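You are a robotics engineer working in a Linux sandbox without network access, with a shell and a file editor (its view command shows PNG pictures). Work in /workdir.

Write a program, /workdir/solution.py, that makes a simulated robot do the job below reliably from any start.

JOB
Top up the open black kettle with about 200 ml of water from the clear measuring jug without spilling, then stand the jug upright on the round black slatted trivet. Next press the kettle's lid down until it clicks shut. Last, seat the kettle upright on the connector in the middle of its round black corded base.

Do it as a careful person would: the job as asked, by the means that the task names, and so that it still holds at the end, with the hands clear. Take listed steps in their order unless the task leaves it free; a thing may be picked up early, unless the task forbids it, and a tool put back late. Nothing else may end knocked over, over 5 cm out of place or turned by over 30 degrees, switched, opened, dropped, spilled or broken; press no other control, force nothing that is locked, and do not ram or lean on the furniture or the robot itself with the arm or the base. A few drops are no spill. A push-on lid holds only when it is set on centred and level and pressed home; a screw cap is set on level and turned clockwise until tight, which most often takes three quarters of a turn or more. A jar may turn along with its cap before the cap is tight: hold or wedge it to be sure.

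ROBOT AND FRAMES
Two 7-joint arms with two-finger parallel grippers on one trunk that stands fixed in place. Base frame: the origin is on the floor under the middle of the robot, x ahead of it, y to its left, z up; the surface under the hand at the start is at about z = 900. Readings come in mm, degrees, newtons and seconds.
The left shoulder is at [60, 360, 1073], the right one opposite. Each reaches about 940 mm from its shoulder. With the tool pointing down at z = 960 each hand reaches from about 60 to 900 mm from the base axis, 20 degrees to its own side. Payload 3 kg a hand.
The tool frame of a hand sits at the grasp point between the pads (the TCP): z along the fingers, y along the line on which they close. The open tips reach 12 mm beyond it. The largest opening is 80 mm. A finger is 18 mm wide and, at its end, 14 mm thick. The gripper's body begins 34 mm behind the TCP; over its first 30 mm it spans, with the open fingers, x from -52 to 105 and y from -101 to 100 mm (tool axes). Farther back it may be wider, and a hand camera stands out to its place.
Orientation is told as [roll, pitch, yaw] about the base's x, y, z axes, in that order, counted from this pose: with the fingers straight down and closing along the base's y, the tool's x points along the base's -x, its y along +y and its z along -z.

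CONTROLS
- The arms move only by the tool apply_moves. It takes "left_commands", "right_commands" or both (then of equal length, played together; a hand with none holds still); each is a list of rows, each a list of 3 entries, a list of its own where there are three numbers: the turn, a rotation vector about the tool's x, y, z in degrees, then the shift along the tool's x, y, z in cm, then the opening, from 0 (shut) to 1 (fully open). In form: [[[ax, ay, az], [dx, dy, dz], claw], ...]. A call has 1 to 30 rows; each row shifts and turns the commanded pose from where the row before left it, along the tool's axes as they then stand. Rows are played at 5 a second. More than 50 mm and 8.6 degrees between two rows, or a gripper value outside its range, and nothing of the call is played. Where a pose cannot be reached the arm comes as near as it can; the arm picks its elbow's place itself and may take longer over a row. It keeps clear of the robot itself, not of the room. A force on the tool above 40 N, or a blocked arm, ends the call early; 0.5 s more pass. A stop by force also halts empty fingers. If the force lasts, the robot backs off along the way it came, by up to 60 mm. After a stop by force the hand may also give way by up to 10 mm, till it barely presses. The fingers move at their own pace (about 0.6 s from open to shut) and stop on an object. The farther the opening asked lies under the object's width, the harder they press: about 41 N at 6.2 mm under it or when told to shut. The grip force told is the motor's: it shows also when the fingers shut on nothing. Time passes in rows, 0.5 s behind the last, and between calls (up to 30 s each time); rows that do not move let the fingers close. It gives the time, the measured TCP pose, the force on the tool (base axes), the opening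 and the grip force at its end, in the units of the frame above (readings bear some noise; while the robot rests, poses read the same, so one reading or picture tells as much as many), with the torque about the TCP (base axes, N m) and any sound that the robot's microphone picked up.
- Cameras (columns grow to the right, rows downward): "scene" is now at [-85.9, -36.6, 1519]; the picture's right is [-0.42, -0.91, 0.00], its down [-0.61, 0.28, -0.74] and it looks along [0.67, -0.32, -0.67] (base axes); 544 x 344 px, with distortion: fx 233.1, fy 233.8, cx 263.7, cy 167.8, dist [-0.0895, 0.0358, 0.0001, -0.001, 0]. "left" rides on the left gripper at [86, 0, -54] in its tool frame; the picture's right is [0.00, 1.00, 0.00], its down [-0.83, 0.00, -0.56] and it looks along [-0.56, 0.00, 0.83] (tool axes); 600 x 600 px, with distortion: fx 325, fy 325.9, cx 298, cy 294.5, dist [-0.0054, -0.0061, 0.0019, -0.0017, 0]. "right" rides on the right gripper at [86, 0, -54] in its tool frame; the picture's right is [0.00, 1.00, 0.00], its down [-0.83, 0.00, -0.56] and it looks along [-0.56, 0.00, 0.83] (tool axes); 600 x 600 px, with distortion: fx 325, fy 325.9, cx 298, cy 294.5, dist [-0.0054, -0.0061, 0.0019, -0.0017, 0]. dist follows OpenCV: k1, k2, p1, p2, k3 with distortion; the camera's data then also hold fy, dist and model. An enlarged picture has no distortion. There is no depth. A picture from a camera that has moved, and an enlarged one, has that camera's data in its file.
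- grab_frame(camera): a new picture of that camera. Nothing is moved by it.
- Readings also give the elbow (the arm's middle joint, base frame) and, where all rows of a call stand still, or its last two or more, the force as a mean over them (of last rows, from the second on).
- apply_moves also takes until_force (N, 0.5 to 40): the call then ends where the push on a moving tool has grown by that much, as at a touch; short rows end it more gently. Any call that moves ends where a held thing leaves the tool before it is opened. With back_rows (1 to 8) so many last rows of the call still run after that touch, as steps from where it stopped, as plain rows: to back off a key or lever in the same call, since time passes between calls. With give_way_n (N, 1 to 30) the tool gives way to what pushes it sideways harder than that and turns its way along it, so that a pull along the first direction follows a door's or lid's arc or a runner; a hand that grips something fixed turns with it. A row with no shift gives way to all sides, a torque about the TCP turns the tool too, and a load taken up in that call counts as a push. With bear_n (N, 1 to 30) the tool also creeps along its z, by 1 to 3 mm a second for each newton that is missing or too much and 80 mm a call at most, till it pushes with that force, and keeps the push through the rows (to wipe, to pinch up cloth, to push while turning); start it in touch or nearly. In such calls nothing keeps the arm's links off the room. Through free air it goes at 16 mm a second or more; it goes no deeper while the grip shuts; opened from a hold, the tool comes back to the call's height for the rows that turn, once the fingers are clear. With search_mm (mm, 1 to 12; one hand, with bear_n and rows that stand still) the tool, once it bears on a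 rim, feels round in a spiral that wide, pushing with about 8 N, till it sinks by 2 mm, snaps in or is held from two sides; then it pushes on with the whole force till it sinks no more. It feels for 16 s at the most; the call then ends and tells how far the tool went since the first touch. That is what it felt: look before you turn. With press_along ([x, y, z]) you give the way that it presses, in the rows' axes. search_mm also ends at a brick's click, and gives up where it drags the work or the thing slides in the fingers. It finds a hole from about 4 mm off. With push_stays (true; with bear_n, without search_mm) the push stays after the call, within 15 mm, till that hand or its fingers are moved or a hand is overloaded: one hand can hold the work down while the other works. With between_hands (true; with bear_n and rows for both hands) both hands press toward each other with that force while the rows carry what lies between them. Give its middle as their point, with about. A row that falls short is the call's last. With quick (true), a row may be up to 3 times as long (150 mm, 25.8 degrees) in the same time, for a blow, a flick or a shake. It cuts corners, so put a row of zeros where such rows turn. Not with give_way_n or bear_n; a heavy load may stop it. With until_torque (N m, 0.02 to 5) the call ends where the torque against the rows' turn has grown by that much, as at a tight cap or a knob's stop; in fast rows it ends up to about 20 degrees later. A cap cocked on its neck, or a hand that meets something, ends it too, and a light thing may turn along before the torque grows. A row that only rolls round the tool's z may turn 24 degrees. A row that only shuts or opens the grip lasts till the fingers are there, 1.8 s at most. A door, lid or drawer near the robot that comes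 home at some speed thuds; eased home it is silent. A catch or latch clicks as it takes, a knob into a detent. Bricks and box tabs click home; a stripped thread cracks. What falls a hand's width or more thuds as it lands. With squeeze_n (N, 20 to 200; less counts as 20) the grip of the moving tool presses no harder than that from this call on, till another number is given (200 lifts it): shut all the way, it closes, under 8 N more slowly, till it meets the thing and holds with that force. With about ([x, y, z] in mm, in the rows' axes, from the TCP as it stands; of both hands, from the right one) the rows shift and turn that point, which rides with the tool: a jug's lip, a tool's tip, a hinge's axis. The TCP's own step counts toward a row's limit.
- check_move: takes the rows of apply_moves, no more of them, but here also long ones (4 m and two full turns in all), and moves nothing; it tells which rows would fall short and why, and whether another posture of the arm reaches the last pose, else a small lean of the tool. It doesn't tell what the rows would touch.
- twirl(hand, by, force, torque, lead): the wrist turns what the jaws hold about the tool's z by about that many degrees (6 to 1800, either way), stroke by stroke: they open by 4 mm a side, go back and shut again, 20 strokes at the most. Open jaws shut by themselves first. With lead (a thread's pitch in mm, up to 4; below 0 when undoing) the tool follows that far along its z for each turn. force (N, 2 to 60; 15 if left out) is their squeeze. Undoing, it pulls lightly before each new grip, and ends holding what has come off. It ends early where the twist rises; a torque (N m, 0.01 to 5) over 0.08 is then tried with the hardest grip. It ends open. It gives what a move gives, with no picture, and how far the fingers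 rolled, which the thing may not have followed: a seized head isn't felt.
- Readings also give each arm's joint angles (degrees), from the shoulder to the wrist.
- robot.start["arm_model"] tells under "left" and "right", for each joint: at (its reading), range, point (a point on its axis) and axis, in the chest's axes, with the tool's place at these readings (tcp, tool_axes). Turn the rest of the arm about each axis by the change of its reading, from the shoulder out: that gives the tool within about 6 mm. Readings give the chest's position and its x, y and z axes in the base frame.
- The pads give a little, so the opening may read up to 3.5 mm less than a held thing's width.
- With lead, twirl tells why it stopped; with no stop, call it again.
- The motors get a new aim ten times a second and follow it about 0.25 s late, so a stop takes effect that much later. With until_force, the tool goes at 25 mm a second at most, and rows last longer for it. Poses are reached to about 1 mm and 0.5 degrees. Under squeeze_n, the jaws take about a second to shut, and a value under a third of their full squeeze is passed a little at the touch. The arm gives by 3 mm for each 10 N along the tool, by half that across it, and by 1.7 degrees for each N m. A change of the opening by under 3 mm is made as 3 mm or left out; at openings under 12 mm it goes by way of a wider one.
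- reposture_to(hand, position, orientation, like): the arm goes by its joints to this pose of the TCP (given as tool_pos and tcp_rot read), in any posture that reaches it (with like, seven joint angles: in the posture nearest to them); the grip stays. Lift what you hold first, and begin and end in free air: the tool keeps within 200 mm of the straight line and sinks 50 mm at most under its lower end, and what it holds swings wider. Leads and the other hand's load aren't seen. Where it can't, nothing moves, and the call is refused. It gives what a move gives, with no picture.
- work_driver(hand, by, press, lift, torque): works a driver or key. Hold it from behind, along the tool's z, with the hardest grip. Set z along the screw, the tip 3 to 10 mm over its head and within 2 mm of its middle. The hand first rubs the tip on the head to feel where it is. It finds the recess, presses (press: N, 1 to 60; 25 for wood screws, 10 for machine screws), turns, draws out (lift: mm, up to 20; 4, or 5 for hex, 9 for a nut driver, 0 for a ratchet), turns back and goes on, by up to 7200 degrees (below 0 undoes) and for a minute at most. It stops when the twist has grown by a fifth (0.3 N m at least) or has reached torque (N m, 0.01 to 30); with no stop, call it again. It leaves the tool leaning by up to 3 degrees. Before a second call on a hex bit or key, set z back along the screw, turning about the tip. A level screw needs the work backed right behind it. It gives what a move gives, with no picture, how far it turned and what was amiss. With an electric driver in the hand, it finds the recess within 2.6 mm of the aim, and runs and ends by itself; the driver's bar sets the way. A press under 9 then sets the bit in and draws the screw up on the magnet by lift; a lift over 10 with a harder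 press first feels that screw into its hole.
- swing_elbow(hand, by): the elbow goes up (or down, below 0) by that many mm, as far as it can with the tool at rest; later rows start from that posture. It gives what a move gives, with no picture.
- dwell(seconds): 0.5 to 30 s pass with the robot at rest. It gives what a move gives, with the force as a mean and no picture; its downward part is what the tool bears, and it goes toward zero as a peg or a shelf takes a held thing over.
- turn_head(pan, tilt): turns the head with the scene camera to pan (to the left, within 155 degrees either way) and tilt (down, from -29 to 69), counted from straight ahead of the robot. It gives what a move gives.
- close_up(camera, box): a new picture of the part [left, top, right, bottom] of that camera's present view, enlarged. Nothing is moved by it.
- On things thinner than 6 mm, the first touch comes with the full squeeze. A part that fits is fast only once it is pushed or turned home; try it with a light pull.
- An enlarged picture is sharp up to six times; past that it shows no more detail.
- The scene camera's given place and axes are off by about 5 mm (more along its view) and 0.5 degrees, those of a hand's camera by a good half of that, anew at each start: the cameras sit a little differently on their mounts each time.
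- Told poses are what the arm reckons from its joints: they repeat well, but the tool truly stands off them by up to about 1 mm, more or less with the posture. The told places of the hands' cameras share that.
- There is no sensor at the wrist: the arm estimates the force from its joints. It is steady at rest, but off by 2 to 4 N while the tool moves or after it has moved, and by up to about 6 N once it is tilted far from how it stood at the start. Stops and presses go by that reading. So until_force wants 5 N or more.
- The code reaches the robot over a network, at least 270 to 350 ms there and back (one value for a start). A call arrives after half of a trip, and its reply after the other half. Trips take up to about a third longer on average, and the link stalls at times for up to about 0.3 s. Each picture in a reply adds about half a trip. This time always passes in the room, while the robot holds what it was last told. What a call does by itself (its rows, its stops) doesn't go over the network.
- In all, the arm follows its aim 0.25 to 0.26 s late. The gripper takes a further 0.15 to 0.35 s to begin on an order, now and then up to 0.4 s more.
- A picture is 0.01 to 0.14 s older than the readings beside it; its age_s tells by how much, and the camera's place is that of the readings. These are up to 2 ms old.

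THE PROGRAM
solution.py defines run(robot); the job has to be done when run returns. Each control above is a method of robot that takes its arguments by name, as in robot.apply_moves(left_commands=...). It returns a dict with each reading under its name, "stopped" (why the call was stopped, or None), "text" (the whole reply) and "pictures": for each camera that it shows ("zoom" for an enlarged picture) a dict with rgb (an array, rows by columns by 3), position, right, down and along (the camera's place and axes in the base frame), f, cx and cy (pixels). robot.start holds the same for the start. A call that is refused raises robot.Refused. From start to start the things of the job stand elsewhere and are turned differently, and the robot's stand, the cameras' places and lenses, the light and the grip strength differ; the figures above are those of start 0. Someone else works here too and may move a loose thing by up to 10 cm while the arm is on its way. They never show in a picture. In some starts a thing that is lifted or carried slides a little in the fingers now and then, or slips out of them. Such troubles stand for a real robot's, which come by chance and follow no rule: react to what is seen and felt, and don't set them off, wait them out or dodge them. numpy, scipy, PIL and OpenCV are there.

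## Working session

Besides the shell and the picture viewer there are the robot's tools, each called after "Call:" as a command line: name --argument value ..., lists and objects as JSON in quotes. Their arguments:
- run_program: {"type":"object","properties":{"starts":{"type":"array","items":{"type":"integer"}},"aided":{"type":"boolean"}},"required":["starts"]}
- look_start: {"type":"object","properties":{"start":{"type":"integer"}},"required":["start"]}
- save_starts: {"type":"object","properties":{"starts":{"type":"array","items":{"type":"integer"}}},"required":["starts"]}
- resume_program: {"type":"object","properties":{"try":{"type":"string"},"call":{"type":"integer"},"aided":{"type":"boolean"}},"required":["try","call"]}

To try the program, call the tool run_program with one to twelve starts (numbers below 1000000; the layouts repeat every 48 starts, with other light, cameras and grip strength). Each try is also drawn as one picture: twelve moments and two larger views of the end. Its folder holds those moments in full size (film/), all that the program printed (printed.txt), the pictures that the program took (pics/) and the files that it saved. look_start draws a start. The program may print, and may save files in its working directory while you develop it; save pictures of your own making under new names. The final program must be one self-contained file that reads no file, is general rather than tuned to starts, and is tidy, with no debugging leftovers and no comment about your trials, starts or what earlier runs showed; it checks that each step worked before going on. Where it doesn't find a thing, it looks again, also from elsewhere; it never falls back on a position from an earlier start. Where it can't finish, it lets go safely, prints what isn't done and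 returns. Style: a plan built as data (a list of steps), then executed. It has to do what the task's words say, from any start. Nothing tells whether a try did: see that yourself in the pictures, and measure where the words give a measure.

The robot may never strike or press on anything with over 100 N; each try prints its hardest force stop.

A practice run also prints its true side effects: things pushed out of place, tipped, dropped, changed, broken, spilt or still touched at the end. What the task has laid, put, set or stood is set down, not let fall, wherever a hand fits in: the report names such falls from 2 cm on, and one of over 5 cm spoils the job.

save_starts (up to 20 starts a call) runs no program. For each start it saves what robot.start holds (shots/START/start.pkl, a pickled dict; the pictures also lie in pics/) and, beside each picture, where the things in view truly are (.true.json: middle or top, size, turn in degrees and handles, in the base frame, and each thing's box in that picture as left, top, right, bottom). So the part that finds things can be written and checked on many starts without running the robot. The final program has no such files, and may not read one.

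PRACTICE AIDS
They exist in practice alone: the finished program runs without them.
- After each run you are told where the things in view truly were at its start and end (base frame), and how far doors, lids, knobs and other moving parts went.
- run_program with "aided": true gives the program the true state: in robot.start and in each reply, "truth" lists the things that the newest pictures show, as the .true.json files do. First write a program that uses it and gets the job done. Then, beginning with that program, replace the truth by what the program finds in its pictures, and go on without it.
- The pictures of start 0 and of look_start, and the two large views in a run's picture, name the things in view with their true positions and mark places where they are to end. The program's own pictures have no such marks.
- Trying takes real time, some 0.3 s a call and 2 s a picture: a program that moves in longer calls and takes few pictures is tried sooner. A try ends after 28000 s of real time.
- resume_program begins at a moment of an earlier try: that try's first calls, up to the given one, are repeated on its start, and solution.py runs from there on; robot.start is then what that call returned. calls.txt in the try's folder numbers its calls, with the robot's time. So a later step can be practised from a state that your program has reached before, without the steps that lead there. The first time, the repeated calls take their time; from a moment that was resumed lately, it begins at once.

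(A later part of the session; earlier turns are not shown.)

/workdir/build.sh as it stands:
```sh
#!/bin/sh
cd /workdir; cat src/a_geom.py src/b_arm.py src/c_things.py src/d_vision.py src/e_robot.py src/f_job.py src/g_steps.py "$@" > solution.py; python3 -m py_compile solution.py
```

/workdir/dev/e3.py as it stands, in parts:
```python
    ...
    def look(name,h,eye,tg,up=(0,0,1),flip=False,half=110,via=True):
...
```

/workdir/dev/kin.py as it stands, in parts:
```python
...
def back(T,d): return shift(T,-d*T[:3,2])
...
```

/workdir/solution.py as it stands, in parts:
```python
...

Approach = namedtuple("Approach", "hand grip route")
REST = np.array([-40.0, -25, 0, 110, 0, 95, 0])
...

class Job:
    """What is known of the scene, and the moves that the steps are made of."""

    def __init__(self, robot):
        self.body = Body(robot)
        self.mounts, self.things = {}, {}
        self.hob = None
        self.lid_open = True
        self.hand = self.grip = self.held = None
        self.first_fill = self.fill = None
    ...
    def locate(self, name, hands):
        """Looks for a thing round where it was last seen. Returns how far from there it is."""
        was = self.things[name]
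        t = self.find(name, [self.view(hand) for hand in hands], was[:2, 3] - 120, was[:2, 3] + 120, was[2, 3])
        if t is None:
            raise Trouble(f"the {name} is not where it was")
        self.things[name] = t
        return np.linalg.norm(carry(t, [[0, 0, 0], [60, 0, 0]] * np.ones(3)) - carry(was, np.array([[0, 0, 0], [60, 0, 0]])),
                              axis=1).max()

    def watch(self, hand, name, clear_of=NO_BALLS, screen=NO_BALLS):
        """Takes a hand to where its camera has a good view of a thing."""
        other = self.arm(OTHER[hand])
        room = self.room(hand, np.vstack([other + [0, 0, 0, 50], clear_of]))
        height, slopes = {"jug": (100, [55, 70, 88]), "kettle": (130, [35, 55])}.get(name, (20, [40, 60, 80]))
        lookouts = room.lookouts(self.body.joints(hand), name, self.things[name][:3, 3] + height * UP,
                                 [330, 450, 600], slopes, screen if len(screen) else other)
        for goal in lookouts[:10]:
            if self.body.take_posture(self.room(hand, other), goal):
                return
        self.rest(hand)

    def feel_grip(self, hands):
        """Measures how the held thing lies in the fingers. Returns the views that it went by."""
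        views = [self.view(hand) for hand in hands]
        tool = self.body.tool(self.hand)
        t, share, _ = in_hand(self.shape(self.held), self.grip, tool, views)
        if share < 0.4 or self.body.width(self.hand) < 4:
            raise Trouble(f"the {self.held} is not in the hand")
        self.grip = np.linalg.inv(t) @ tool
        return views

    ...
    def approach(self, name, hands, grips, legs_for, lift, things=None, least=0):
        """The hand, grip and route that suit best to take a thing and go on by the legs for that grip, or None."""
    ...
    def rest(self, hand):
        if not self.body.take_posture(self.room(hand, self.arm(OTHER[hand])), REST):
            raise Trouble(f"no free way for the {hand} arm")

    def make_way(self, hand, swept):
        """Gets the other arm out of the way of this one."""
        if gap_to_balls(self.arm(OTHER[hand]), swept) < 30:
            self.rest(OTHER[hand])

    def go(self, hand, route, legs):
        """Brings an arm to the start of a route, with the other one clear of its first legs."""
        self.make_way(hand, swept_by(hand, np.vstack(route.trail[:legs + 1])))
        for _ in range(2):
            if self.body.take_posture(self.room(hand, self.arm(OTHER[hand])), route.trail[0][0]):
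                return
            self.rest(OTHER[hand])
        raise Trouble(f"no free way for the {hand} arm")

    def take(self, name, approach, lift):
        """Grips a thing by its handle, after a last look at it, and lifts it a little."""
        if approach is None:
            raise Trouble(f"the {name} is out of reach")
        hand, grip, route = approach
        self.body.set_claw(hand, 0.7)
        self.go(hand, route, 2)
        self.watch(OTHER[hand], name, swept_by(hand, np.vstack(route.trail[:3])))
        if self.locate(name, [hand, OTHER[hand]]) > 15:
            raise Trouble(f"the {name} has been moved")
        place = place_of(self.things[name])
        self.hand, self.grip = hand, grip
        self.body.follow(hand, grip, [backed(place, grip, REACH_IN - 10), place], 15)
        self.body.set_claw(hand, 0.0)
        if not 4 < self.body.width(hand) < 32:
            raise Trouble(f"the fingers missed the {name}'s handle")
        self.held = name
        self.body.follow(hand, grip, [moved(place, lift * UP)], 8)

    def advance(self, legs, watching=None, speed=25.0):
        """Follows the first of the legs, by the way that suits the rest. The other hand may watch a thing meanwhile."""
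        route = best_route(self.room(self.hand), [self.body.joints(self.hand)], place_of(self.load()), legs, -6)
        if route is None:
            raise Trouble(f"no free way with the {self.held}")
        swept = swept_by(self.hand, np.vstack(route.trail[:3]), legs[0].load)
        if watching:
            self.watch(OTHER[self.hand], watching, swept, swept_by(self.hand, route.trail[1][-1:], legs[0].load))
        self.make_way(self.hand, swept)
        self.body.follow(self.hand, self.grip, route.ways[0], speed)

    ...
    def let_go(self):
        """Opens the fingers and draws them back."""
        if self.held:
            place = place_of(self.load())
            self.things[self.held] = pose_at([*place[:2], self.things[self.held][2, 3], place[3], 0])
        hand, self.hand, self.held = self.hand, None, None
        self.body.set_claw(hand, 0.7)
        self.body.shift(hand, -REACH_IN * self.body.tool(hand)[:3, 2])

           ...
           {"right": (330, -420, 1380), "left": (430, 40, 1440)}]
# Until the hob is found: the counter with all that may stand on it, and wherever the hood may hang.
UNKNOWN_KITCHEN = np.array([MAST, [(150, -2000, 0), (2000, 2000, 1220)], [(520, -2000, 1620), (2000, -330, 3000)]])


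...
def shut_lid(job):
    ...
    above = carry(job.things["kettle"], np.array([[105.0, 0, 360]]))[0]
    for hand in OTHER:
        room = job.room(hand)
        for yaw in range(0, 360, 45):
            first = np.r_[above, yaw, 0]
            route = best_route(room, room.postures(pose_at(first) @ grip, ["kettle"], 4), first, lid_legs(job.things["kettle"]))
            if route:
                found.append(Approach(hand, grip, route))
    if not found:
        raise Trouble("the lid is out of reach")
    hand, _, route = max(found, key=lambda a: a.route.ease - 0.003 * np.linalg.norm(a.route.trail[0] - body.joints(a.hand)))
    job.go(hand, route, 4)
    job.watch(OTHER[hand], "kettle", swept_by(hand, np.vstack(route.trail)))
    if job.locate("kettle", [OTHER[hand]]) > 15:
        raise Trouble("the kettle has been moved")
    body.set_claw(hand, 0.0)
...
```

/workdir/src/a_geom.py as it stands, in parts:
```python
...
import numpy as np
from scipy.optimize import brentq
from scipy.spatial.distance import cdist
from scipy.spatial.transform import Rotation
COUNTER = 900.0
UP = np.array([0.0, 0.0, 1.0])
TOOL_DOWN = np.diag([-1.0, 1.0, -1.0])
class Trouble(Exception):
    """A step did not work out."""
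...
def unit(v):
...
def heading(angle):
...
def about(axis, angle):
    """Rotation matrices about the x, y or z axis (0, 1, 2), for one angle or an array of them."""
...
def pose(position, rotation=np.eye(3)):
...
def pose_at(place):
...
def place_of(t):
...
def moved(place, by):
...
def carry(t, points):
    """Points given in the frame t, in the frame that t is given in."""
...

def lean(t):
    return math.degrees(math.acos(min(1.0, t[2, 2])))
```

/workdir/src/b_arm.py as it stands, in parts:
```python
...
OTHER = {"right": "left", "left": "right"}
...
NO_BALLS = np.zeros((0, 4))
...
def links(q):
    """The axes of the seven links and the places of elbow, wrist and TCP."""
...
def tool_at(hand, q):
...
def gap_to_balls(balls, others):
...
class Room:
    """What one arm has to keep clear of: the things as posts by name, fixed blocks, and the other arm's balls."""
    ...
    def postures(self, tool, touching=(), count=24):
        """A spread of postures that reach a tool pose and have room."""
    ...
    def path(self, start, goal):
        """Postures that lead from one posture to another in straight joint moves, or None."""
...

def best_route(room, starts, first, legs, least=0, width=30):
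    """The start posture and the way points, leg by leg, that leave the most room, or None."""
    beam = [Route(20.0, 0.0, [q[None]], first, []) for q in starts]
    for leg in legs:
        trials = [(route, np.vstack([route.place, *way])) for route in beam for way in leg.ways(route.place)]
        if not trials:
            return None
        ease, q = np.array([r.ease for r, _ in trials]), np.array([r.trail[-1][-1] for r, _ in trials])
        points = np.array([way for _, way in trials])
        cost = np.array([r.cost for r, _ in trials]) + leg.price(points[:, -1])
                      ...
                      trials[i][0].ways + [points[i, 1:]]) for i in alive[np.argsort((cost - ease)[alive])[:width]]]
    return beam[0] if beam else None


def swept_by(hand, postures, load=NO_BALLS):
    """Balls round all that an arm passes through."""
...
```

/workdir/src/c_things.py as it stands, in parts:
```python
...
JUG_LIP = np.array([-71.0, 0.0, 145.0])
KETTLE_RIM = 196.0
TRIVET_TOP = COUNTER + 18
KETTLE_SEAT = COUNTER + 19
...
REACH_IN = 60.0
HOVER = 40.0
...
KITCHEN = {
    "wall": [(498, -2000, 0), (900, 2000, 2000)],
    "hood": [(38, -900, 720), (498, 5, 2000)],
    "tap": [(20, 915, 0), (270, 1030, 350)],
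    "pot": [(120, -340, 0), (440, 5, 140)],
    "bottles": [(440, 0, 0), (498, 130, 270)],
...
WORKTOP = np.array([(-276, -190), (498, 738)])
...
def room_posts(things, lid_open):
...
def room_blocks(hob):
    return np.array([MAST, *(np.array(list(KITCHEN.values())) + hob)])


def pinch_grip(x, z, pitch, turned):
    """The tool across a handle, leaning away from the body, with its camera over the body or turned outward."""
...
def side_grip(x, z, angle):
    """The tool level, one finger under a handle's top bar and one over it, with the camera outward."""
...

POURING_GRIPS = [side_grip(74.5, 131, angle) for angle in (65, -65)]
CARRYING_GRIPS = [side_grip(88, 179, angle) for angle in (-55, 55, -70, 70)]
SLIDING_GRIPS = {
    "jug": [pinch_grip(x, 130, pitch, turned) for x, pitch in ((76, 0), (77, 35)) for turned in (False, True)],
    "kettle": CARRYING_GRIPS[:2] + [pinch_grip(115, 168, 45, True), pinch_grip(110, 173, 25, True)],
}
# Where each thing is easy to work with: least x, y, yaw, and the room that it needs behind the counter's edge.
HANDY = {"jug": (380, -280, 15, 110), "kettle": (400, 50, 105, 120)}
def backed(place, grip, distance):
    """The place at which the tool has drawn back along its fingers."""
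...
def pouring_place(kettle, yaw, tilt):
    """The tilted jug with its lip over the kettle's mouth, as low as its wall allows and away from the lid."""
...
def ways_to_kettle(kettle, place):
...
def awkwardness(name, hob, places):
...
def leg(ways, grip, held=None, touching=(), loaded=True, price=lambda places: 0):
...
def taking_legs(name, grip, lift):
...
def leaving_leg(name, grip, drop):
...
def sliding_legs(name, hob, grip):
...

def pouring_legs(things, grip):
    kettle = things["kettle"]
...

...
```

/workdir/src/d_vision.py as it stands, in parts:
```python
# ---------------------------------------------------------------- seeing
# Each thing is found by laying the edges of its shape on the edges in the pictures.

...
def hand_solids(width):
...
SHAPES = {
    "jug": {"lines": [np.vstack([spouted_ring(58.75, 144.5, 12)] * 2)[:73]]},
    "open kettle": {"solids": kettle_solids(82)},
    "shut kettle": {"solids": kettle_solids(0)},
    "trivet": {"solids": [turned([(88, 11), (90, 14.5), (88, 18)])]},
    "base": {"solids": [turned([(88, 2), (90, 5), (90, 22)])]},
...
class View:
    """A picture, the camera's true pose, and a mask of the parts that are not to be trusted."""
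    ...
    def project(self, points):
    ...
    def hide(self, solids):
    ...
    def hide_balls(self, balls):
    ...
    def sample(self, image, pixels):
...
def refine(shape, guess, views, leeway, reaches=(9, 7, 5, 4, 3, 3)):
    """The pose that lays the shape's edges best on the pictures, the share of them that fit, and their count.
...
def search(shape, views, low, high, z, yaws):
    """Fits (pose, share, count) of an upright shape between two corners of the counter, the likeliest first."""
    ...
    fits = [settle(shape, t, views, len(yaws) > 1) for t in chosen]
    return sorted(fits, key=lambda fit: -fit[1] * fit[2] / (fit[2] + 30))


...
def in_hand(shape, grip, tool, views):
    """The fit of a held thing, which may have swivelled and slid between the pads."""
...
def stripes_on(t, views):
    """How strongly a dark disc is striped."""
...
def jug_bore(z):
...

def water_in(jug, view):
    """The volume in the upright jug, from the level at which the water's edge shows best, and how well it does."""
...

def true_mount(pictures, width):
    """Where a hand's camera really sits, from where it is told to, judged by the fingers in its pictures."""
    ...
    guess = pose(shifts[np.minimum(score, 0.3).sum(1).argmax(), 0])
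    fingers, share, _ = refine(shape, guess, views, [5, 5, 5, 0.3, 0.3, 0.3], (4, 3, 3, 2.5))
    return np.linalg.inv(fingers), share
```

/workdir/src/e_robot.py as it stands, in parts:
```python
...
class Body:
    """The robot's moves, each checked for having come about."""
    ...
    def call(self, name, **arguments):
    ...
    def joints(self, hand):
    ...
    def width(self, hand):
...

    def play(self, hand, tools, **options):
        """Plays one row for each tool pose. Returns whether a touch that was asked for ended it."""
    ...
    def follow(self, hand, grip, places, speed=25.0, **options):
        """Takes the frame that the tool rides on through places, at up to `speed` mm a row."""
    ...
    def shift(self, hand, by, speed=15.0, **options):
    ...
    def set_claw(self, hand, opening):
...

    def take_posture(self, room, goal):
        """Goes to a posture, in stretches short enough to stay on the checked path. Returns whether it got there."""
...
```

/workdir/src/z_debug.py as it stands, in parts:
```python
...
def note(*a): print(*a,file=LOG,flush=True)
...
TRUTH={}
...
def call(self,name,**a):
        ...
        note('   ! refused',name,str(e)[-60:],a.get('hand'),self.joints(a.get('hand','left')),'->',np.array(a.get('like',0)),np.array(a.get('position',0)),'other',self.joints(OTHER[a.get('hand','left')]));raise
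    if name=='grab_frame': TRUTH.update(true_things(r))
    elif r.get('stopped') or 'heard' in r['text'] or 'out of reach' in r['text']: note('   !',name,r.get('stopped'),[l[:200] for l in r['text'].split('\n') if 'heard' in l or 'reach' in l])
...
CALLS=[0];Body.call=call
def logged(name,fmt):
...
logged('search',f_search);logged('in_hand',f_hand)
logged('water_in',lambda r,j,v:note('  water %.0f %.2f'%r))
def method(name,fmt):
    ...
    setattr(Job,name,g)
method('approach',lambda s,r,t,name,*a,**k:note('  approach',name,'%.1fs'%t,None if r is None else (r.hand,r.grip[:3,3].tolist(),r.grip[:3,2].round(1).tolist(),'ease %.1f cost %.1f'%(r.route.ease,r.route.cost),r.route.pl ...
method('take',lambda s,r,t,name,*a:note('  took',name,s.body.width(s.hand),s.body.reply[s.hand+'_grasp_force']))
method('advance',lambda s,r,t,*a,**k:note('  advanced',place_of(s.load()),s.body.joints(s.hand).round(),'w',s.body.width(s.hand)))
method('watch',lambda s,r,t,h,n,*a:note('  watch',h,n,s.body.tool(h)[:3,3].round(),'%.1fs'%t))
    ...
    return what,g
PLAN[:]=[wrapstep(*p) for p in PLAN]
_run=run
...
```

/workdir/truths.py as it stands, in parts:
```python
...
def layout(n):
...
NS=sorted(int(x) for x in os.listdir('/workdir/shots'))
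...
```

View /workdir/v/m.png

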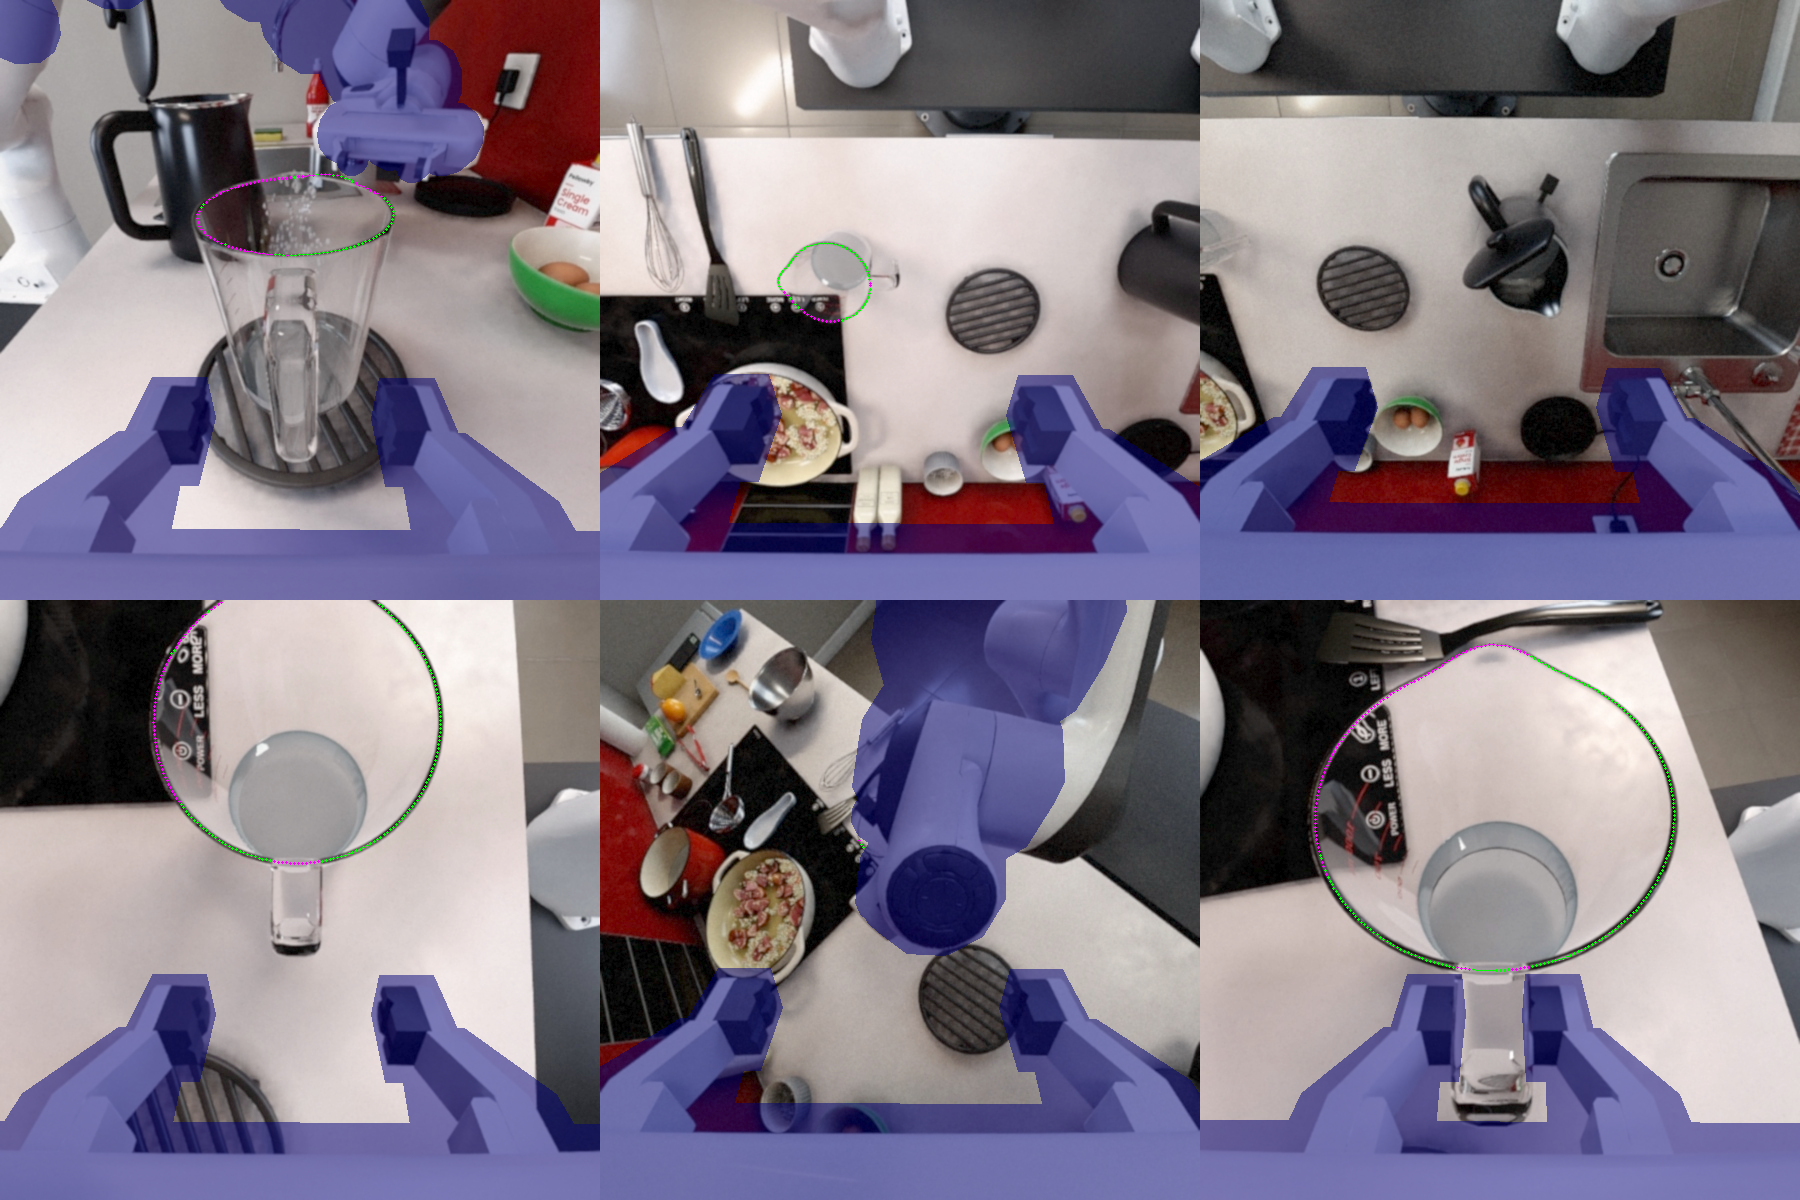

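```bash
cd /workdir; mkdir -p old; cp -r src old/src1; python3 - <<'E'
def sub(f,a,b):
    s=open(f).read();assert s.count(a)==1,(f,a,s.count(a));open(f,'w').write(s.replace(a,b))
sub('src/a_geom.py',"from scipy.optimize import brentq\n","")
f='src/b_arm.py'
sub(f,'''def best_route(room, starts, first, legs, least=0, width=30):
    """The start posture and the way points, leg by leg, that leave the most room, or None."""''','''def routes(room, starts, first, legs, least=0, width=30):
    """Start postures and way points, leg by leg, the roomiest first."""''')
sub(f,"        if not trials:\n            return None\n","        if not trials:\n            return []\n")
sub(f,"    return beam[0] if beam else None\n","    return beam\n")
f='src/c_things.py'
sub(f,'''POURING_GRIPS = [side_grip(74.5, 131, angle) for angle in (65, -65)]
''','''def swivelled(grip, angle):
    """A pinch grip after the thing has sagged between the pads."""
    return pose(grip[:3, 3], about(1, angle) @ grip[:3, :3])


POURING_GRIPS = [pinch_grip(77, 129, pitch, False) for pitch in (35, 15)]
''')
sub(f,"pinch_grip(x, 130, pitch, turned) for x, pitch in ((76, 0), (77, 35))","pinch_grip(x, 129, pitch, turned) for x, pitch in ((78, 0), (77, 35))")
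s=open(f).read();i=s.index('def pouring_legs');s=s[:i]+'''def placing_legs(name, spot, grip, under=()):
    ways = ways_over if name == "jug" else ways_across
    return [leg(lambda p: ways(spot + HOVER * UP, p), grip, name, under), leaving_leg(name, grip, HOVER)]


def trivet_legs(things, grip):
    return placing_legs("jug", np.r_[things["trivet"][:2, 3], TRIVET_TOP], grip, ["trivet"])


def seating_legs(things, grip):
    return placing_legs("kettle", np.r_[things["base"][:2, 3], KETTLE_SEAT], grip, ["base"])


def gauging_legs(things, grip):
    """Back over the bare counter where the jug stood, and on to the trivet."""
    return placing_legs("jug", things["jug"][:3, 3], swivelled(grip, 4))[:1] + trivet_legs(things, swivelled(grip, 7))


def pouring_legs(things, grip):
    kettle = things["kettle"]
    return [leg(lambda p: ways_to_kettle(kettle, p), grip, "jug"),
            leg(lambda p: [[pouring_place(kettle, p[3], tilt) for tilt in (35, 48, 60, 76, 48, 20)]], swivelled(grip, 4),
                "jug", loaded=False),
            *gauging_legs(things, swivelled(grip, 4))]


def lid_legs(kettle):
    """Down behind the open lid, forward over the mouth to swing it down, down on its knob, and up."""
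    def through(*points):
        return leg(lambda p: [[np.r_[point, p[3:]] for point in carry(kettle, np.array(points, float))]], LID_GRIP,
                   touching=["kettle"])

    return [through((105, 0, 306)), through((60, 0, 306), (25, 0, 300), (-12, 0, 275)),
            through((-12, 0, 226)), through((-12, 0, 310))]


'''
s=s.replace("# Where each thing is easy","LID_GRIP = pose([0, 0, 0], TOOL_DOWN)\n# Where each thing is easy")
s=s.replace("KETTLE_RIM = 196.0\n","""# The water that stays in the jug (second row) at a tilt (first row).
STAYS_IN_JUG = np.array([[44, 49, 54, 57, 59, 61, 63.8, 65, 67.3, 68.7, 71, 74, 79],
                         [560, 464, 345, 278, 236, 197, 148, 128, 94, 75, 49, 21, 0]])
KETTLE_RIM = 196.0
""")
open(f,'w').write(s)
f='src/d_vision.py'
s=open(f).read();i=s.index('def water_in');j=s.index('def true_mount')
s=s[:i]+'''def water_edge(jug, view, levels):
    """How well the water's edge shows at each of some levels on the jug's axis."""
    around = heading(np.arange(0, 360, 3))
    depth = levels[:, None] - jug_bore(levels)[:, None] * (around @ jug[2, :3]) / jug[2, 2]
    pixels = view.project(carry(jug, (jug_bore(depth) + 1)[..., None] * around + depth[..., None] * UP))
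    normals = unit(pixels - pixels.mean(1, keepdims=True))
    inner, outer = (np.log(view.sample(view.rgb, pixels + side * 1.5 * normals) + 10) for side in (-1, 1))
    darker = outer - inner
    return (darker[..., 0].clip(0, 0.25) + 2 * (darker[..., 0] - darker[..., 2]).clip(-0.05, 0.08)).mean(1)


def water_in(sightings, least, most):
    """The volume within bounds that suits sightings (jug pose, view) best, and how clearly it shows."""
    levels = np.arange(4, 100, 0.25)
    volumes = math.pi * (levels - 3.5) * jug_bore((levels + 3.5) / 2) ** 2 / 1000
    score = np.mean([water_edge(*sighting, levels) for sighting in sightings], 0) * (volumes > least) * (volumes < most)
    return volumes[score.argmax()], score.max()


'''+s[j:]
s=s.replace('''    return sorted(fits, key=lambda fit: -fit[1] * fit[2] / (fit[2] + 30))
''','''    return sorted(fits, key=merit, reverse=True)


def merit(fit):
    return fit[1] * fit[2] / (fit[2] + 30)
''')
open(f,'w').write(s)
E
cat > src/f_job.py <<'E'
# ---------------------------------------------------------------- the job

Approach = namedtuple("Approach", "name hand grip route")
REST = np.array([-40.0, -25, 0, 110, 0, 95, 0])
SURVEYS = [{"right": (340, -290, 1400), "left": (370, 150, 1430)},
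           {"right": (400, -150, 1420), "left": (500, 330, 1420)},
           {"right": (330, -420, 1380), "left": (430, 40, 1440)}]
DISCS = ("trivet", "base")
ROOMY = 4


def worth(approach):
    return approach.route.ease - approach.route.cost


class Job:
    """What is known of the scene, and the moves that the steps are made of."""

    def __init__(self, robot):
        self.body = Body(robot)
        self.mounts, self.things = {}, {}
        self.hob = None
        self.in_use = ["kettle", "jug", "trivet", "base"]
        self.lid_open = True
        self.hand = self.grip = self.held = None
        self.first_fill = self.fill = None

    # Looking

    def view(self, hand):
        picture = self.body.call("grab_frame", camera=hand)["pictures"][hand]
        if hand not in self.mounts:
            self.mounts[hand] = true_mount([picture, self.body.robot.start["pictures"][hand]], self.body.width(hand))
        view = View(picture, self.mounts[hand])
        view.hide([carry(self.body.tool(hand), solid) for solid in hand_solids(self.body.width(hand))])
        view.hide_balls(self.arm(OTHER[hand]))
        return view

    def shape(self, name):
        return SHAPES[name if name != "kettle" else "open kettle" if self.lid_open else "shut kettle"]

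    def fits(self, name, views, anywhere=False):
        """Fits of a thing, round where it was last seen or on the whole worktop."""
        if anywhere:
            (low, high), z = WORKTOP + self.hob[:2], COUNTER
        else:
            x, y, z = self.things[name][:3, 3]
            low, high = (x - 120, y - 120), (x + 120, y + 120)
        fits = search(self.shape(name), views, low, high, z, [0] if name in DISCS else range(0, 360, 20))
        return [fit for fit in fits if name not in DISCS or (stripes_on(fit[0], views) > 0.06) == (name == "trivet")]

    def find(self, name, views, anywhere=False):
        """Notes where a thing stands, if it is surely seen."""
        sure = [t for t, share, count in self.fits(name, views, anywhere) if share > 0.6 and count > 40]
        if sure:
            self.things[name] = sure[0]
        return bool(sure)

    def survey(self):
        """Finds the hob, as the kitchen's landmark, and the things in use from high above, from one place after another."""
        missing = list(self.in_use)
        for places in SURVEYS:
            for hand, place in places.items():
                room, now = self.room(hand, self.arm(OTHER[hand])), self.body.joints(hand)
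                goals = room.postures(pose(place, about(1, 12) @ TOOL_DOWN))
                self.body.take_posture(room, *sorted(goals, key=lambda q: np.linalg.norm(q - now))[:3])
            views = [self.view(hand) for hand in places]
            if self.hob is None:
                hob, share, _ = search(SHAPES["hob"], views, (340, -600), (760, -100), COUNTER, [0])[0]
                self.hob = hob[:3, 3] if share > 0.6 else None
            if self.hob is not None:
                missing = [name for name in missing
                           if not (name in self.things and self.find(name, views) or self.find(name, views, True))]
            if not missing:
                return
        raise Trouble("not found: " + ", ".join(missing))

    def watch(self, hand, name, clear_of=NO_BALLS, screen=NO_BALLS):
        """Takes a hand to where its camera has a good view of a thing."""
        other = self.arm(OTHER[hand])
        room = self.room(hand, np.vstack([other + [0, 0, 0, 50], clear_of]))
        height, slopes = {"jug": (100, [55, 70, 88]), "kettle": (130, [35, 55])}.get(name, (20, [40, 60, 80]))
        lookouts = room.lookouts(self.body.joints(hand), name, self.things[name][:3, 3] + height * UP,
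                                 [330, 450, 600], slopes, screen if len(screen) else other)
        if not self.body.take_posture(self.room(hand, other), *lookouts[:10]):
            self.rest(hand)

    def look_at(self, name):
        """Finds a thing anew, from close by, or else from above."""
        hand = "left" if self.things[name][1, 3] > -50 else "right"
        self.watch(hand, name)
        if not self.find(name, [self.view(hand)]):
            self.survey()

    def confirm(self, name, hands):
        """Makes sure that a thing still stands where it was seen. Returns the views that it went by."""
        views, was = [self.view(hand) for hand in hands], self.things[name]
        here = refine(self.shape(name), was, views, [4, 4, 0, 0, 0, 0 if name in DISCS else 1])
        t, share, _ = max([here, *self.fits(name, views)], key=merit)
        if share < 0.35 or math.dist(t[:2, 3], was[:2, 3]) > 12:
            raise Trouble(f"the {name} is not where it was")
        self.things[name] = here[0]
        return views

    def feel_grip(self):
        """Measures how the held thing lies in the fingers. Returns the holding hand's view."""
        views = [self.view(hand) for hand in ([self.hand] if self.held == "jug" else [self.hand, OTHER[self.hand]])]
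        tool = self.body.tool(self.hand)
        t, share, _ = in_hand(self.shape(self.held), self.grip, tool, views)
        if share < 0.3 or not self.body.grips(self.hand):
            raise Trouble(f"the {self.held} is not in the hand")
        self.grip = np.linalg.inv(t) @ tool
        return views[0]

    # Planning

    def arm(self, hand):
        return swept_by(hand, self.body.joints(hand)[None])

    def room(self, hand, other_arm=NO_BALLS, things=None):
        things = things or {name: t for name, t in self.things.items() if name != self.held}
        if self.held and self.hand != hand:
            things = {**things, self.held: self.load()}
        return Room(hand, room_posts(things, self.lid_open), room_blocks(self.hob), other_arm)

    def load(self):
        return self.body.tool(self.hand) @ np.linalg.inv(self.grip)

    def approaches(self, name, hands, grips, legs_for, lift, things):
        """Hands, grips and routes to take a thing and go on by the legs for that grip, the best first."""
        found = []
        for hand in hands:
            room = self.room(hand, things=things)
            for grip in grips:
                first = backed(place_of(things[name]), grip, REACH_IN)
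                found += [Approach(name, hand, grip, route)
                          for route in routes(room, room.postures(pose_at(first) @ grip, [name]), first,
                                              taking_legs(name, grip, lift) + legs_for(grip))]
        return sorted(found, key=worth, reverse=True)

    def for_pouring(self, things):
        return self.approaches("jug", ["right"], POURING_GRIPS, lambda grip: pouring_legs(things, swivelled(grip, 12)),
                               HOVER, things)

    def for_standing(self, things):
        return self.approaches("jug", list(OTHER), SLIDING_GRIPS["jug"], lambda grip: trivet_legs(things, grip), HOVER, things)

    def for_seating(self, things):
        return self.approaches("kettle", ["left"], CARRYING_GRIPS, lambda grip: seating_legs(things, grip), HOVER, things)

    def slides(self, name):
        """A few different ways to slide a thing toward where it is handy."""
        chosen = []
        for slide in self.approaches(name, list(OTHER), SLIDING_GRIPS[name], lambda grip: sliding_legs(name, self.hob, grip),
                                     0, self.things):
            if all(apart(slid_to(slide), slid_to(other)) > 50 for other in chosen):
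                chosen.append(slide)
        return chosen[:8]

    def arrange(self, names, approaches_for):
        """Slides things about, if need be, until there is a roomy approach. Returns the approaches that there are then."""
        def ease(approaches):
            return min(approaches[0].route.ease, ROOMY + 2) if approaches else 0

        def promise(slide):
            before, after = self.things[slide.name], slid_to(slide)
            gain = awkwardness(slide.name, self.hob, place_of(before)) - awkwardness(slide.name, self.hob, place_of(after))
            return 10 * (ease(approaches_for({**self.things, slide.name: after})) - ease(now)) + gain + slide.route.ease / 2

        now = approaches_for(self.things)
        for _ in range(5):
            if ease(now) > ROOMY:
                break
            slides = [slide for name in names for slide in self.slides(name)]
            promises = [promise(slide) for slide in slides]
            if max(promises, default=0) < 10:
                break
            self.slide(slides[np.argmax(promises)])
            now = approaches_for(self.things)
        return now

    # Moving

    def rest(self, hand):
        if not self.body.take_posture(self.room(hand, self.arm(OTHER[hand])), REST, REST + [25, 15, 0, 0, 0, 0, 0]):
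            raise Trouble(f"no free way for the {hand} arm")

    def make_way(self, hand, swept):
        """Gets the other arm out of the way of this one."""
        if gap_to_balls(self.arm(OTHER[hand]), swept) < 50:
            self.rest(OTHER[hand])

    def go(self, hand, route, legs):
        """Brings an arm to the start of a route, with the other one clear of its first legs."""
        self.make_way(hand, swept_by(hand, np.vstack(route.trail[:legs + 1])))
        for in_the_way in (OTHER[hand], hand, None):
            if self.body.take_posture(self.room(hand, self.arm(OTHER[hand])), route.trail[0][0]):
                return
            if in_the_way:
                self.rest(in_the_way)
        raise Trouble(f"no free way for the {hand} arm")

    def take(self, approaches, lift):
        """Grips a thing by its handle, after a last look at it, and lifts it a little. Returns the last look."""
        if not approaches:
            raise Trouble("it is out of reach")
        name, hand, grip, route = approaches[0]
        self.body.set_claw(hand, 0.7)
        self.go(hand, route, 2)
        if name == "kettle":
            self.watch(OTHER[hand], name, swept_by(hand, np.vstack(route.trail[:3])))
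        views = self.confirm(name, [hand, OTHER[hand]] if name == "kettle" else [hand])
        place = place_of(self.things[name])
        self.hand, self.grip = hand, grip
        self.body.follow(hand, grip, [backed(place, grip, REACH_IN - 10), place], 15)
        self.body.set_claw(hand, 0.0)
        if not self.body.grips(hand):
            raise Trouble(f"the fingers missed the {name}'s handle")
        self.held = name
        self.body.follow(hand, grip, [moved(place, lift * UP)], 8)
        return views[0]

    def advance(self, legs, watching=None):
        """Follows the first of the legs, by the way that suits the rest. The other hand may watch a thing meanwhile."""
        plans = (routes(self.room(self.hand), [self.body.joints(self.hand)], place_of(self.load()), legs[:count], -6)
                 for count in (len(legs), 2))
        route = next((plan[0] for plan in plans if plan), None)
        if route is None:
            raise Trouble(f"no free way with the {self.held}")
        swept = swept_by(self.hand, np.vstack(route.trail[:3]), legs[0].load)
        if watching:
            self.watch(OTHER[self.hand], watching, swept, swept_by(self.hand, route.trail[1][-1:], legs[0].load))
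        self.make_way(self.hand, swept)
        self.body.follow(self.hand, self.grip, route.ways[0])

    def bring(self, legs_for, goal):
        """Brings the held thing to another one, and follows that if it has been moved meanwhile."""
        for _ in range(3):
            was = self.things[goal]
            self.advance(legs_for(self.things, self.grip), goal)
            if not self.find(goal, [self.view(OTHER[self.hand])]):
                self.confirm(goal, [OTHER[self.hand], self.hand])
            if apart(was, self.things[goal]) < 15:
                return
        raise Trouble(f"the {goal} does not stay in its place")

    def set_down(self, spot):
        """Lowers the held thing, upright, onto a spot under it, and lets go."""
        for height, speed in ((22, 10), (12, 5)):
            self.feel_grip()
            place = np.r_[spot, place_of(self.load())[3], 0]
            self.body.follow(self.hand, self.grip, [moved(place, height * UP)], speed)
        self.body.follow(self.hand, self.grip, [moved(place, -3 * UP)], 3)
        self.things[self.held] = pose_at(place)
        self.let_go()

    def let_go(self):
        """Opens the fingers and draws them back."""
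        hand, self.hand, self.held = self.hand, None, None
        self.body.set_claw(hand, 0.7)
        self.body.shift(hand, -REACH_IN * self.body.tool(hand)[:3, 2])

    def slide(self, approach):
        """Slides a thing over the counter, with its handle raised a little."""
        self.take([approach], 4)
        goal = approach.route.ways[2][-1]
        self.body.follow(self.hand, self.grip, [moved(goal, 4 * UP)], 15)
        self.body.shift(self.hand, -4 * UP, 3)
        self.things[self.held] = pose_at(goal)
        self.let_go()
        self.look_at(approach.name)

    def free_hands(self):
        """Puts what is held back where it was taken from."""
        if self.held and self.body.grips(self.hand):
            spot = self.things[self.held][:3, 3]
            if self.load()[2, 3] > spot[2] + 10:
                self.advance(placing_legs(self.held, spot, self.grip, DISCS))
                self.set_down(spot)
            else:
                self.things[self.held] = pose_at(place_of(self.load()) * [1, 1, 0, 1, 0] + [0, 0, spot[2], 0, 0])
        if self.hand:
            self.let_go()


E
cat > src/g_steps.py <<'E'
# ---------------------------------------------------------------- the steps

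WANTED = 200.0
ATTEMPTS = 4


def find_things(job):
    job.survey()


def tip_jug(job, tilt):
    """Tips the jug over the kettle, and back. Returns the water that the tilt it got to has left in it."""
    kettle, yaw = job.things["kettle"], place_of(job.load())[3]

    def tip(tilts, speed):
        job.body.follow(job.hand, job.grip, [pouring_place(kettle, yaw, t) for t in tilts], speed)

    job.feel_grip()
    try:
        tip([20, 35, 44], 20)
        for aim in (50, tilt - 3, tilt):
            job.feel_grip()
            tip(np.linspace(place_of(job.load())[4], aim, 4)[1:], 4)
        job.body.call("dwell", seconds=4)
        job.feel_grip()
        return np.interp(place_of(job.load())[4], *STAYS_IN_JUG)
    finally:
        if job.body.grips(job.hand):
            tip([48], 15)
            job.body.call("dwell", seconds=1)
            tip([35, 20], 20)


def pour(job):
    last_look = job.take(job.arrange(["jug", "kettle"], job.for_pouring), HOVER)
    job.body.call("dwell", seconds=2)
    view = job.feel_grip()
    if job.first_fill is None:
        fill, clearness = water_in([(job.things["jug"], last_look), (job.load(), view)], WANTED - 30, 3 * WANTED)
        if clearness < 0.1:
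            raise Trouble("the water level is not to be seen")
        job.first_fill = job.fill = fill
    rest = aim = max(job.first_fill - WANTED, 0)
    for _ in range(3):
        job.bring(pouring_legs, "kettle")
        expected = tip_jug(job, np.interp(aim, *STAYS_IN_JUG[::-1, ::-1]))
        job.advance(gauging_legs(job.things, job.grip))
        job.body.call("dwell", seconds=2)
        view = job.feel_grip()
        fill, clearness = water_in([(job.load(), view)], expected - 50, expected + 50)
        job.fill = fill if clearness > 0.15 else expected
        if job.fill < rest + 25:
            print(f"Poured about {job.first_fill - job.fill:.0f} ml.")
            return
        aim = max(expected - (job.fill - rest), 0)
    raise Trouble("too little water has left the jug")


def stand_jug(job):
    if job.held != "jug":
        job.take(job.arrange(["jug"], job.for_standing), HOVER)
        job.feel_grip()
    hand = job.hand
    job.bring(trivet_legs, "trivet")
    job.set_down(np.r_[job.things["trivet"][:2, 3], TRIVET_TOP])
    job.confirm("jug", [hand, OTHER[hand]])
    job.in_use = ["kettle", "base"]


def shut_lid(job):
    body, found = job.body, []
    above = carry(job.things["kettle"], np.array([[105.0, 0, 360]]))[0]
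    for hand in OTHER:
        room = job.room(hand)
        for yaw in range(0, 360, 45):
            first = np.r_[above, yaw, 0]
            starts = room.postures(pose_at(first) @ LID_GRIP, ["kettle"], 4)
            found += [Approach("kettle", hand, LID_GRIP, route)
                      for route in routes(room, starts, first, lid_legs(job.things["kettle"]))]
    if not found:
        raise Trouble("the lid is out of reach")
    _, hand, _, route = max(found, key=lambda a: worth(a) - 0.01 * np.linalg.norm(a.route.trail[0] - body.joints(a.hand)))
    job.go(hand, route, 4)
    job.watch(OTHER[hand], "kettle", swept_by(hand, np.vstack(route.trail)))
    job.confirm("kettle", list(OTHER))
    body.set_claw(hand, 0.0)
    down, swing, press, up = (part.ways(route.place)[0] for part in lid_legs(job.things["kettle"]))
    job.hand = hand
    body.follow(hand, LID_GRIP, down, 15)
    body.follow(hand, LID_GRIP, swing, 6)
    body.call("dwell", seconds=1)
    pressed = body.follow(hand, LID_GRIP, press, 4, until_force=10)
    job.lid_open = not pressed or body.tool(hand)[2, 3] - job.things["kettle"][2, 3] > 243
    body.follow(hand, LID_GRIP, up, 15)
    job.let_go()
    if job.lid_open:
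        raise Trouble("the lid did not shut")


def seat_kettle(job):
    job.look_at("base")
    job.look_at("kettle")
    job.take(job.arrange(["kettle"], job.for_seating), HOVER)
    job.feel_grip()
    job.bring(seating_legs, "base")
    job.set_down(np.r_[job.things["base"][:2, 3], KETTLE_SEAT])
    job.confirm("kettle", list(OTHER))


def clear_hands(job):
    for hand in OTHER:
        job.rest(hand)


PLAN = [
    ("find the jug, the kettle, the trivet and the base", find_things),
    ("pour 200 ml from the jug into the kettle", pour),
    ("stand the jug on the trivet", stand_jug),
    ("press the kettle's lid shut", shut_lid),
    ("seat the kettle on its base", seat_kettle),
    ("take the hands clear", clear_hands),
]


def attempt(job, what, *actions):
    """Does some actions in turn. Returns whether they all worked."""
    try:
        for action in actions:
            action(job)
    except Trouble as trouble:
        print(f"Trouble while trying to {what}: {trouble}.")
        return False
    return True


def run(robot):
    job = Job(robot)
    for i, (what, step) in enumerate(PLAN):
        tries = [[step]] + [[Job.free_hands, Job.survey, step]] * (ATTEMPTS - 1)
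        if not any(attempt(job, what, *actions) for actions in tries):
            attempt(job, "let go safely", Job.free_hands, clear_hands)
            print("Not done: " + "; ".join(what for what, _ in PLAN[i:-1]) + ".")
            return
    print("Done.")
E
python3 - <<'E'
def sub(f,a,b):
    s=open(f).read();assert s.count(a)==1,(f,a,s.count(a));open(f,'w').write(s.replace(a,b))
f='src/e_robot.py'
s=open(f).read();i=s.index('    def take_posture')
s=s[:i]+'''    def take_posture(self, room, *goals):
        """Goes to the first of some postures that there is a way to. Returns whether it got to one."""
        paths = (room.path(self.joints(room.hand), goal) for goal in goals)
        return any(path and all(self.swing(room.hand, q) for q in path) for path in paths)

    def swing(self, hand, goal):
        """Moves the joints straight to a posture, in stretches short enough to keep to that line."""
        start = self.joints(hand)
        for q in np.linspace(start, goal, math.ceil(abs(goal - start).max() / 45 - 0.02) + 1)[1:]:
            tool = tool_at(hand, q)
            angles = Rotation.from_matrix(tool[:3, :3] @ TOOL_DOWN).as_euler("xyz", degrees=True)
            try:
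                reply = self.call("reposture_to", hand=hand, position=tool[:3, 3].tolist(), orientation=angles.tolist(),
                                  like=q.tolist())
            except Trouble:
                return False
            if reply["stopped"]:
                raise Trouble(f"the {hand} arm was stopped: {reply['stopped']}")
            if math.dist(links(self.joints(hand))[1], links(q)[1]) > 80:
                return False
        return True


'''
s=s.replace('''    def play(self''','''    def grips(self, hand):
        return self.claw[hand] == 0 and 4 < self.width(hand) < 32

    def play(self''')
open(f,'w').write(s)
sub('src/d_vision.py','''    fingers, share, _ = refine(shape, guess, views, [5, 5, 5, 0.3, 0.3, 0.3], (4, 3, 3, 2.5))
    return np.linalg.inv(fingers), share''','''    return np.linalg.inv(refine(shape, guess, views, [5, 5, 5, 0.3, 0.3, 0.3], (4, 3, 3, 2.5))[0])''')
sub('src/a_geom.py','''def lean(t):''','''def apart(a, b):
    """How far two poses of a thing differ, at its middle or toward its handle."""
    points = np.array([[0.0, 0, 0], [80, 0, 0]])
    return np.linalg.norm(carry(a, points) - carry(b, points), axis=1).max()


def lean(t):''')
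sub('src/f_job.py','''class Job:''','''def slid_to(slide):
    return pose_at(slide.route.ways[2][-1])


class Job:''')
sub('src/c_things.py','''    return np.array([MAST, *(np.array(list(KITCHEN.values())) + hob)])''','''    return np.array([MAST, *(UNKNOWN_KITCHEN if hob is None else np.array(list(KITCHEN.values())) + hob)])''')
sub('src/c_things.py','''MAST = ''','''# Until the hob is found: the counter with all that may stand on it, and wherever the hood may hang.
UNKNOWN_KITCHEN = [[(150, -2000, 0), (2000, 2000, 1220)], [(520, -2000, 1620), (2000, -330, 3000)]]
MAST = ''')
f='src/z_debug.py'
s=open(f).read()
s=s.replace("logged('water_in',lambda r,j,v:note('  water %.0f %.2f'%r))","""def f_water(r,S,a,b): note('  water %.0f %.2f'%r,'in %.0f..%.0f'%(a,b),['%.0f %.2f'%_water([s],a,b) for s in S],'free %.0f %.2f'%_water(S,0,700))
_water=water_in;logged('water_in',f_water)""")
i=s.index("method('approach'");j=s.index("method('advance'")
s=s[:i]+'''def fa(r): return (r.name,r.hand,r.grip[:3,3].round().tolist(),r.grip[:3,2].round(1).tolist(),'ease %.1f cost %.1f'%(r.route.ease,r.route.cost),r.route.place.round().tolist())
method('arrange',lambda s,r,t,names,*a,**k:note('  arranged',names,'%.1fs'%t,r and fa(r[0])))
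method('slide',lambda s,r,t,a:note('  slid',fa(a),'to',place_of(slid_to(a)),'is',place_of(s.things[a.name])))
method('take',lambda s,r,t,*a:note('  took',s.held,s.body.width(s.hand),s.body.reply[s.hand+'_grasp_force'],'F',s.body.reply[s.hand+'_ft_force']))
method('confirm',lambda s,r,t,n,*a:note('  confirmed',n,place_of(s.things[n]),'true',TRUTH.get(n)))
'''+s[j:]
s=s.replace("PLAN[:]=[wrapstep","""_lg=Job.let_go
def lg(s): note('  let go',s.body.tool(s.hand)[:3,3],'F',s.body.reply[s.hand+'_ft_force'],'call',CALLS[0]);_lg(s)
Job.let_go=lg
PLAN[:]=[wrapstep""")
open(f,'w').write(s)
E
cat > toff.py <<'E'
import time,sys,json
for f in('a_geom','b_arm','c_things','d_vision','e_robot','f_job','g_steps'): exec(open(f'/workdir/src/{f}.py').read())
from truths import layout,NS
np.set_printoptions(suppress=True,precision=0,linewidth=200)
H=json.load(open('hobs.json'))
def job_of(n):
    j=Job(type('R',(),{'start':{}}));j.things={k:pose_at([v[0],v[1],900,v[3],0]) for k,v in layout(n).items()};j.hob=np.array(H[str(n)]);return j
def simslide(j,a):
    j.things[a.name]=slid_to(a);j.log+=f' {a.name}:{a.hand[0]}{[i for i,g in enumerate(SLIDING_GRIPS[a.name]) if g is a.grip][0]} e{a.route.ease:.0f}{a.route.ways[2][-1][[0,1,3]]}'
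Job.slide=simslide
if __name__=='__main__':
  for n in ([int(x) for x in sys.argv[1:]] or NS):
    j=job_of(n);j.log='';t=time.time()
    a=j.arrange(['jug','kettle'],j.for_pouring);j.log+=' POUR %s'%(a and (round(a[0].route.ease),[i for i,g in enumerate(POURING_GRIPS) if g is a[0].grip][0]))
    j.things['jug']=pose_at(a[0].route.ways[-1][0]) if a else j.things['trivet']
    j.lid_open=False;a=j.arrange(['kettle'],j.for_seating);j.log+=' SEAT %s'%(a and round(a[0].route.ease))
    print(n,j.log,'%.0fs'%(time.time()-t),flush=True)
E
./build.sh src/z_debug.py; export OMP_NUM_THREADS=1; (timeout 560 python3 toff.py $(seq 0 18) 20 21 22 23 > /tmp/o1 2>&1 & timeout 560 python3 toff.py $(seq 24 47) > /tmp/o2 2>&1; wait); cat /tmp/o1 /tmp/o2
```

```text
Traceback (most recent call last):
  File "/workdir/toff.py", line 14, in <module>
    a=j.arrange(['jug','kettle'],j.for_pouring);j.log+=' POUR %s'%(a and (round(a[0].route.ease),[i for i,g in enumerate(POURING_GRIPS) if g is a[0].grip][0]))
                                                       ~~~~~~~~~~^^~~~~~~~~~~~~~~~~~~~~~~~~~~~~~~~~~~~~~~~~~~~~~~~~~~~~~~~~~~~~~~~~~~~~~~~~~~~~~~~~~~~~~~~~~~~~
TypeError: not all arguments converted during string formatting
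Traceback (most recent call last):
  File "/workdir/toff.py", line 14, in <module>
    a=j.arrange(['jug','kettle'],j.for_pouring);j.log+=' POUR %s'%(a and (round(a[0].route.ease),[i for i,g in enumerate(POURING_GRIPS) if g is a[0].grip][0]))
                                                       ~~~~~~~~~~^^~~~~~~~~~~~~~~~~~~~~~~~~~~~~~~~~~~~~~~~~~~~~~~~~~~~~~~~~~~~~~~~~~~~~~~~~~~~~~~~~~~~~~~~~~~~~
TypeError: not all arguments converted during string formatting
```

```bash
cd /workdir; sed -i "s/' POUR %s'%(a and (round(a\[0\].route.ease),\[i for i,g in enumerate(POURING_GRIPS) if g is a\[0\].grip\]\[0\]))/' POUR '+str(a and (round(a[0].route.ease),[i for i,g in enumerate(POURING_GRIPS) if g is a[0].grip][0]))/" toff.py; export OMP_NUM_THREADS=1; nohup python3 toff.py > /tmp/o1 2>&1 & sleep 20; cat /tmp/o1
```

```text
(no output)
```

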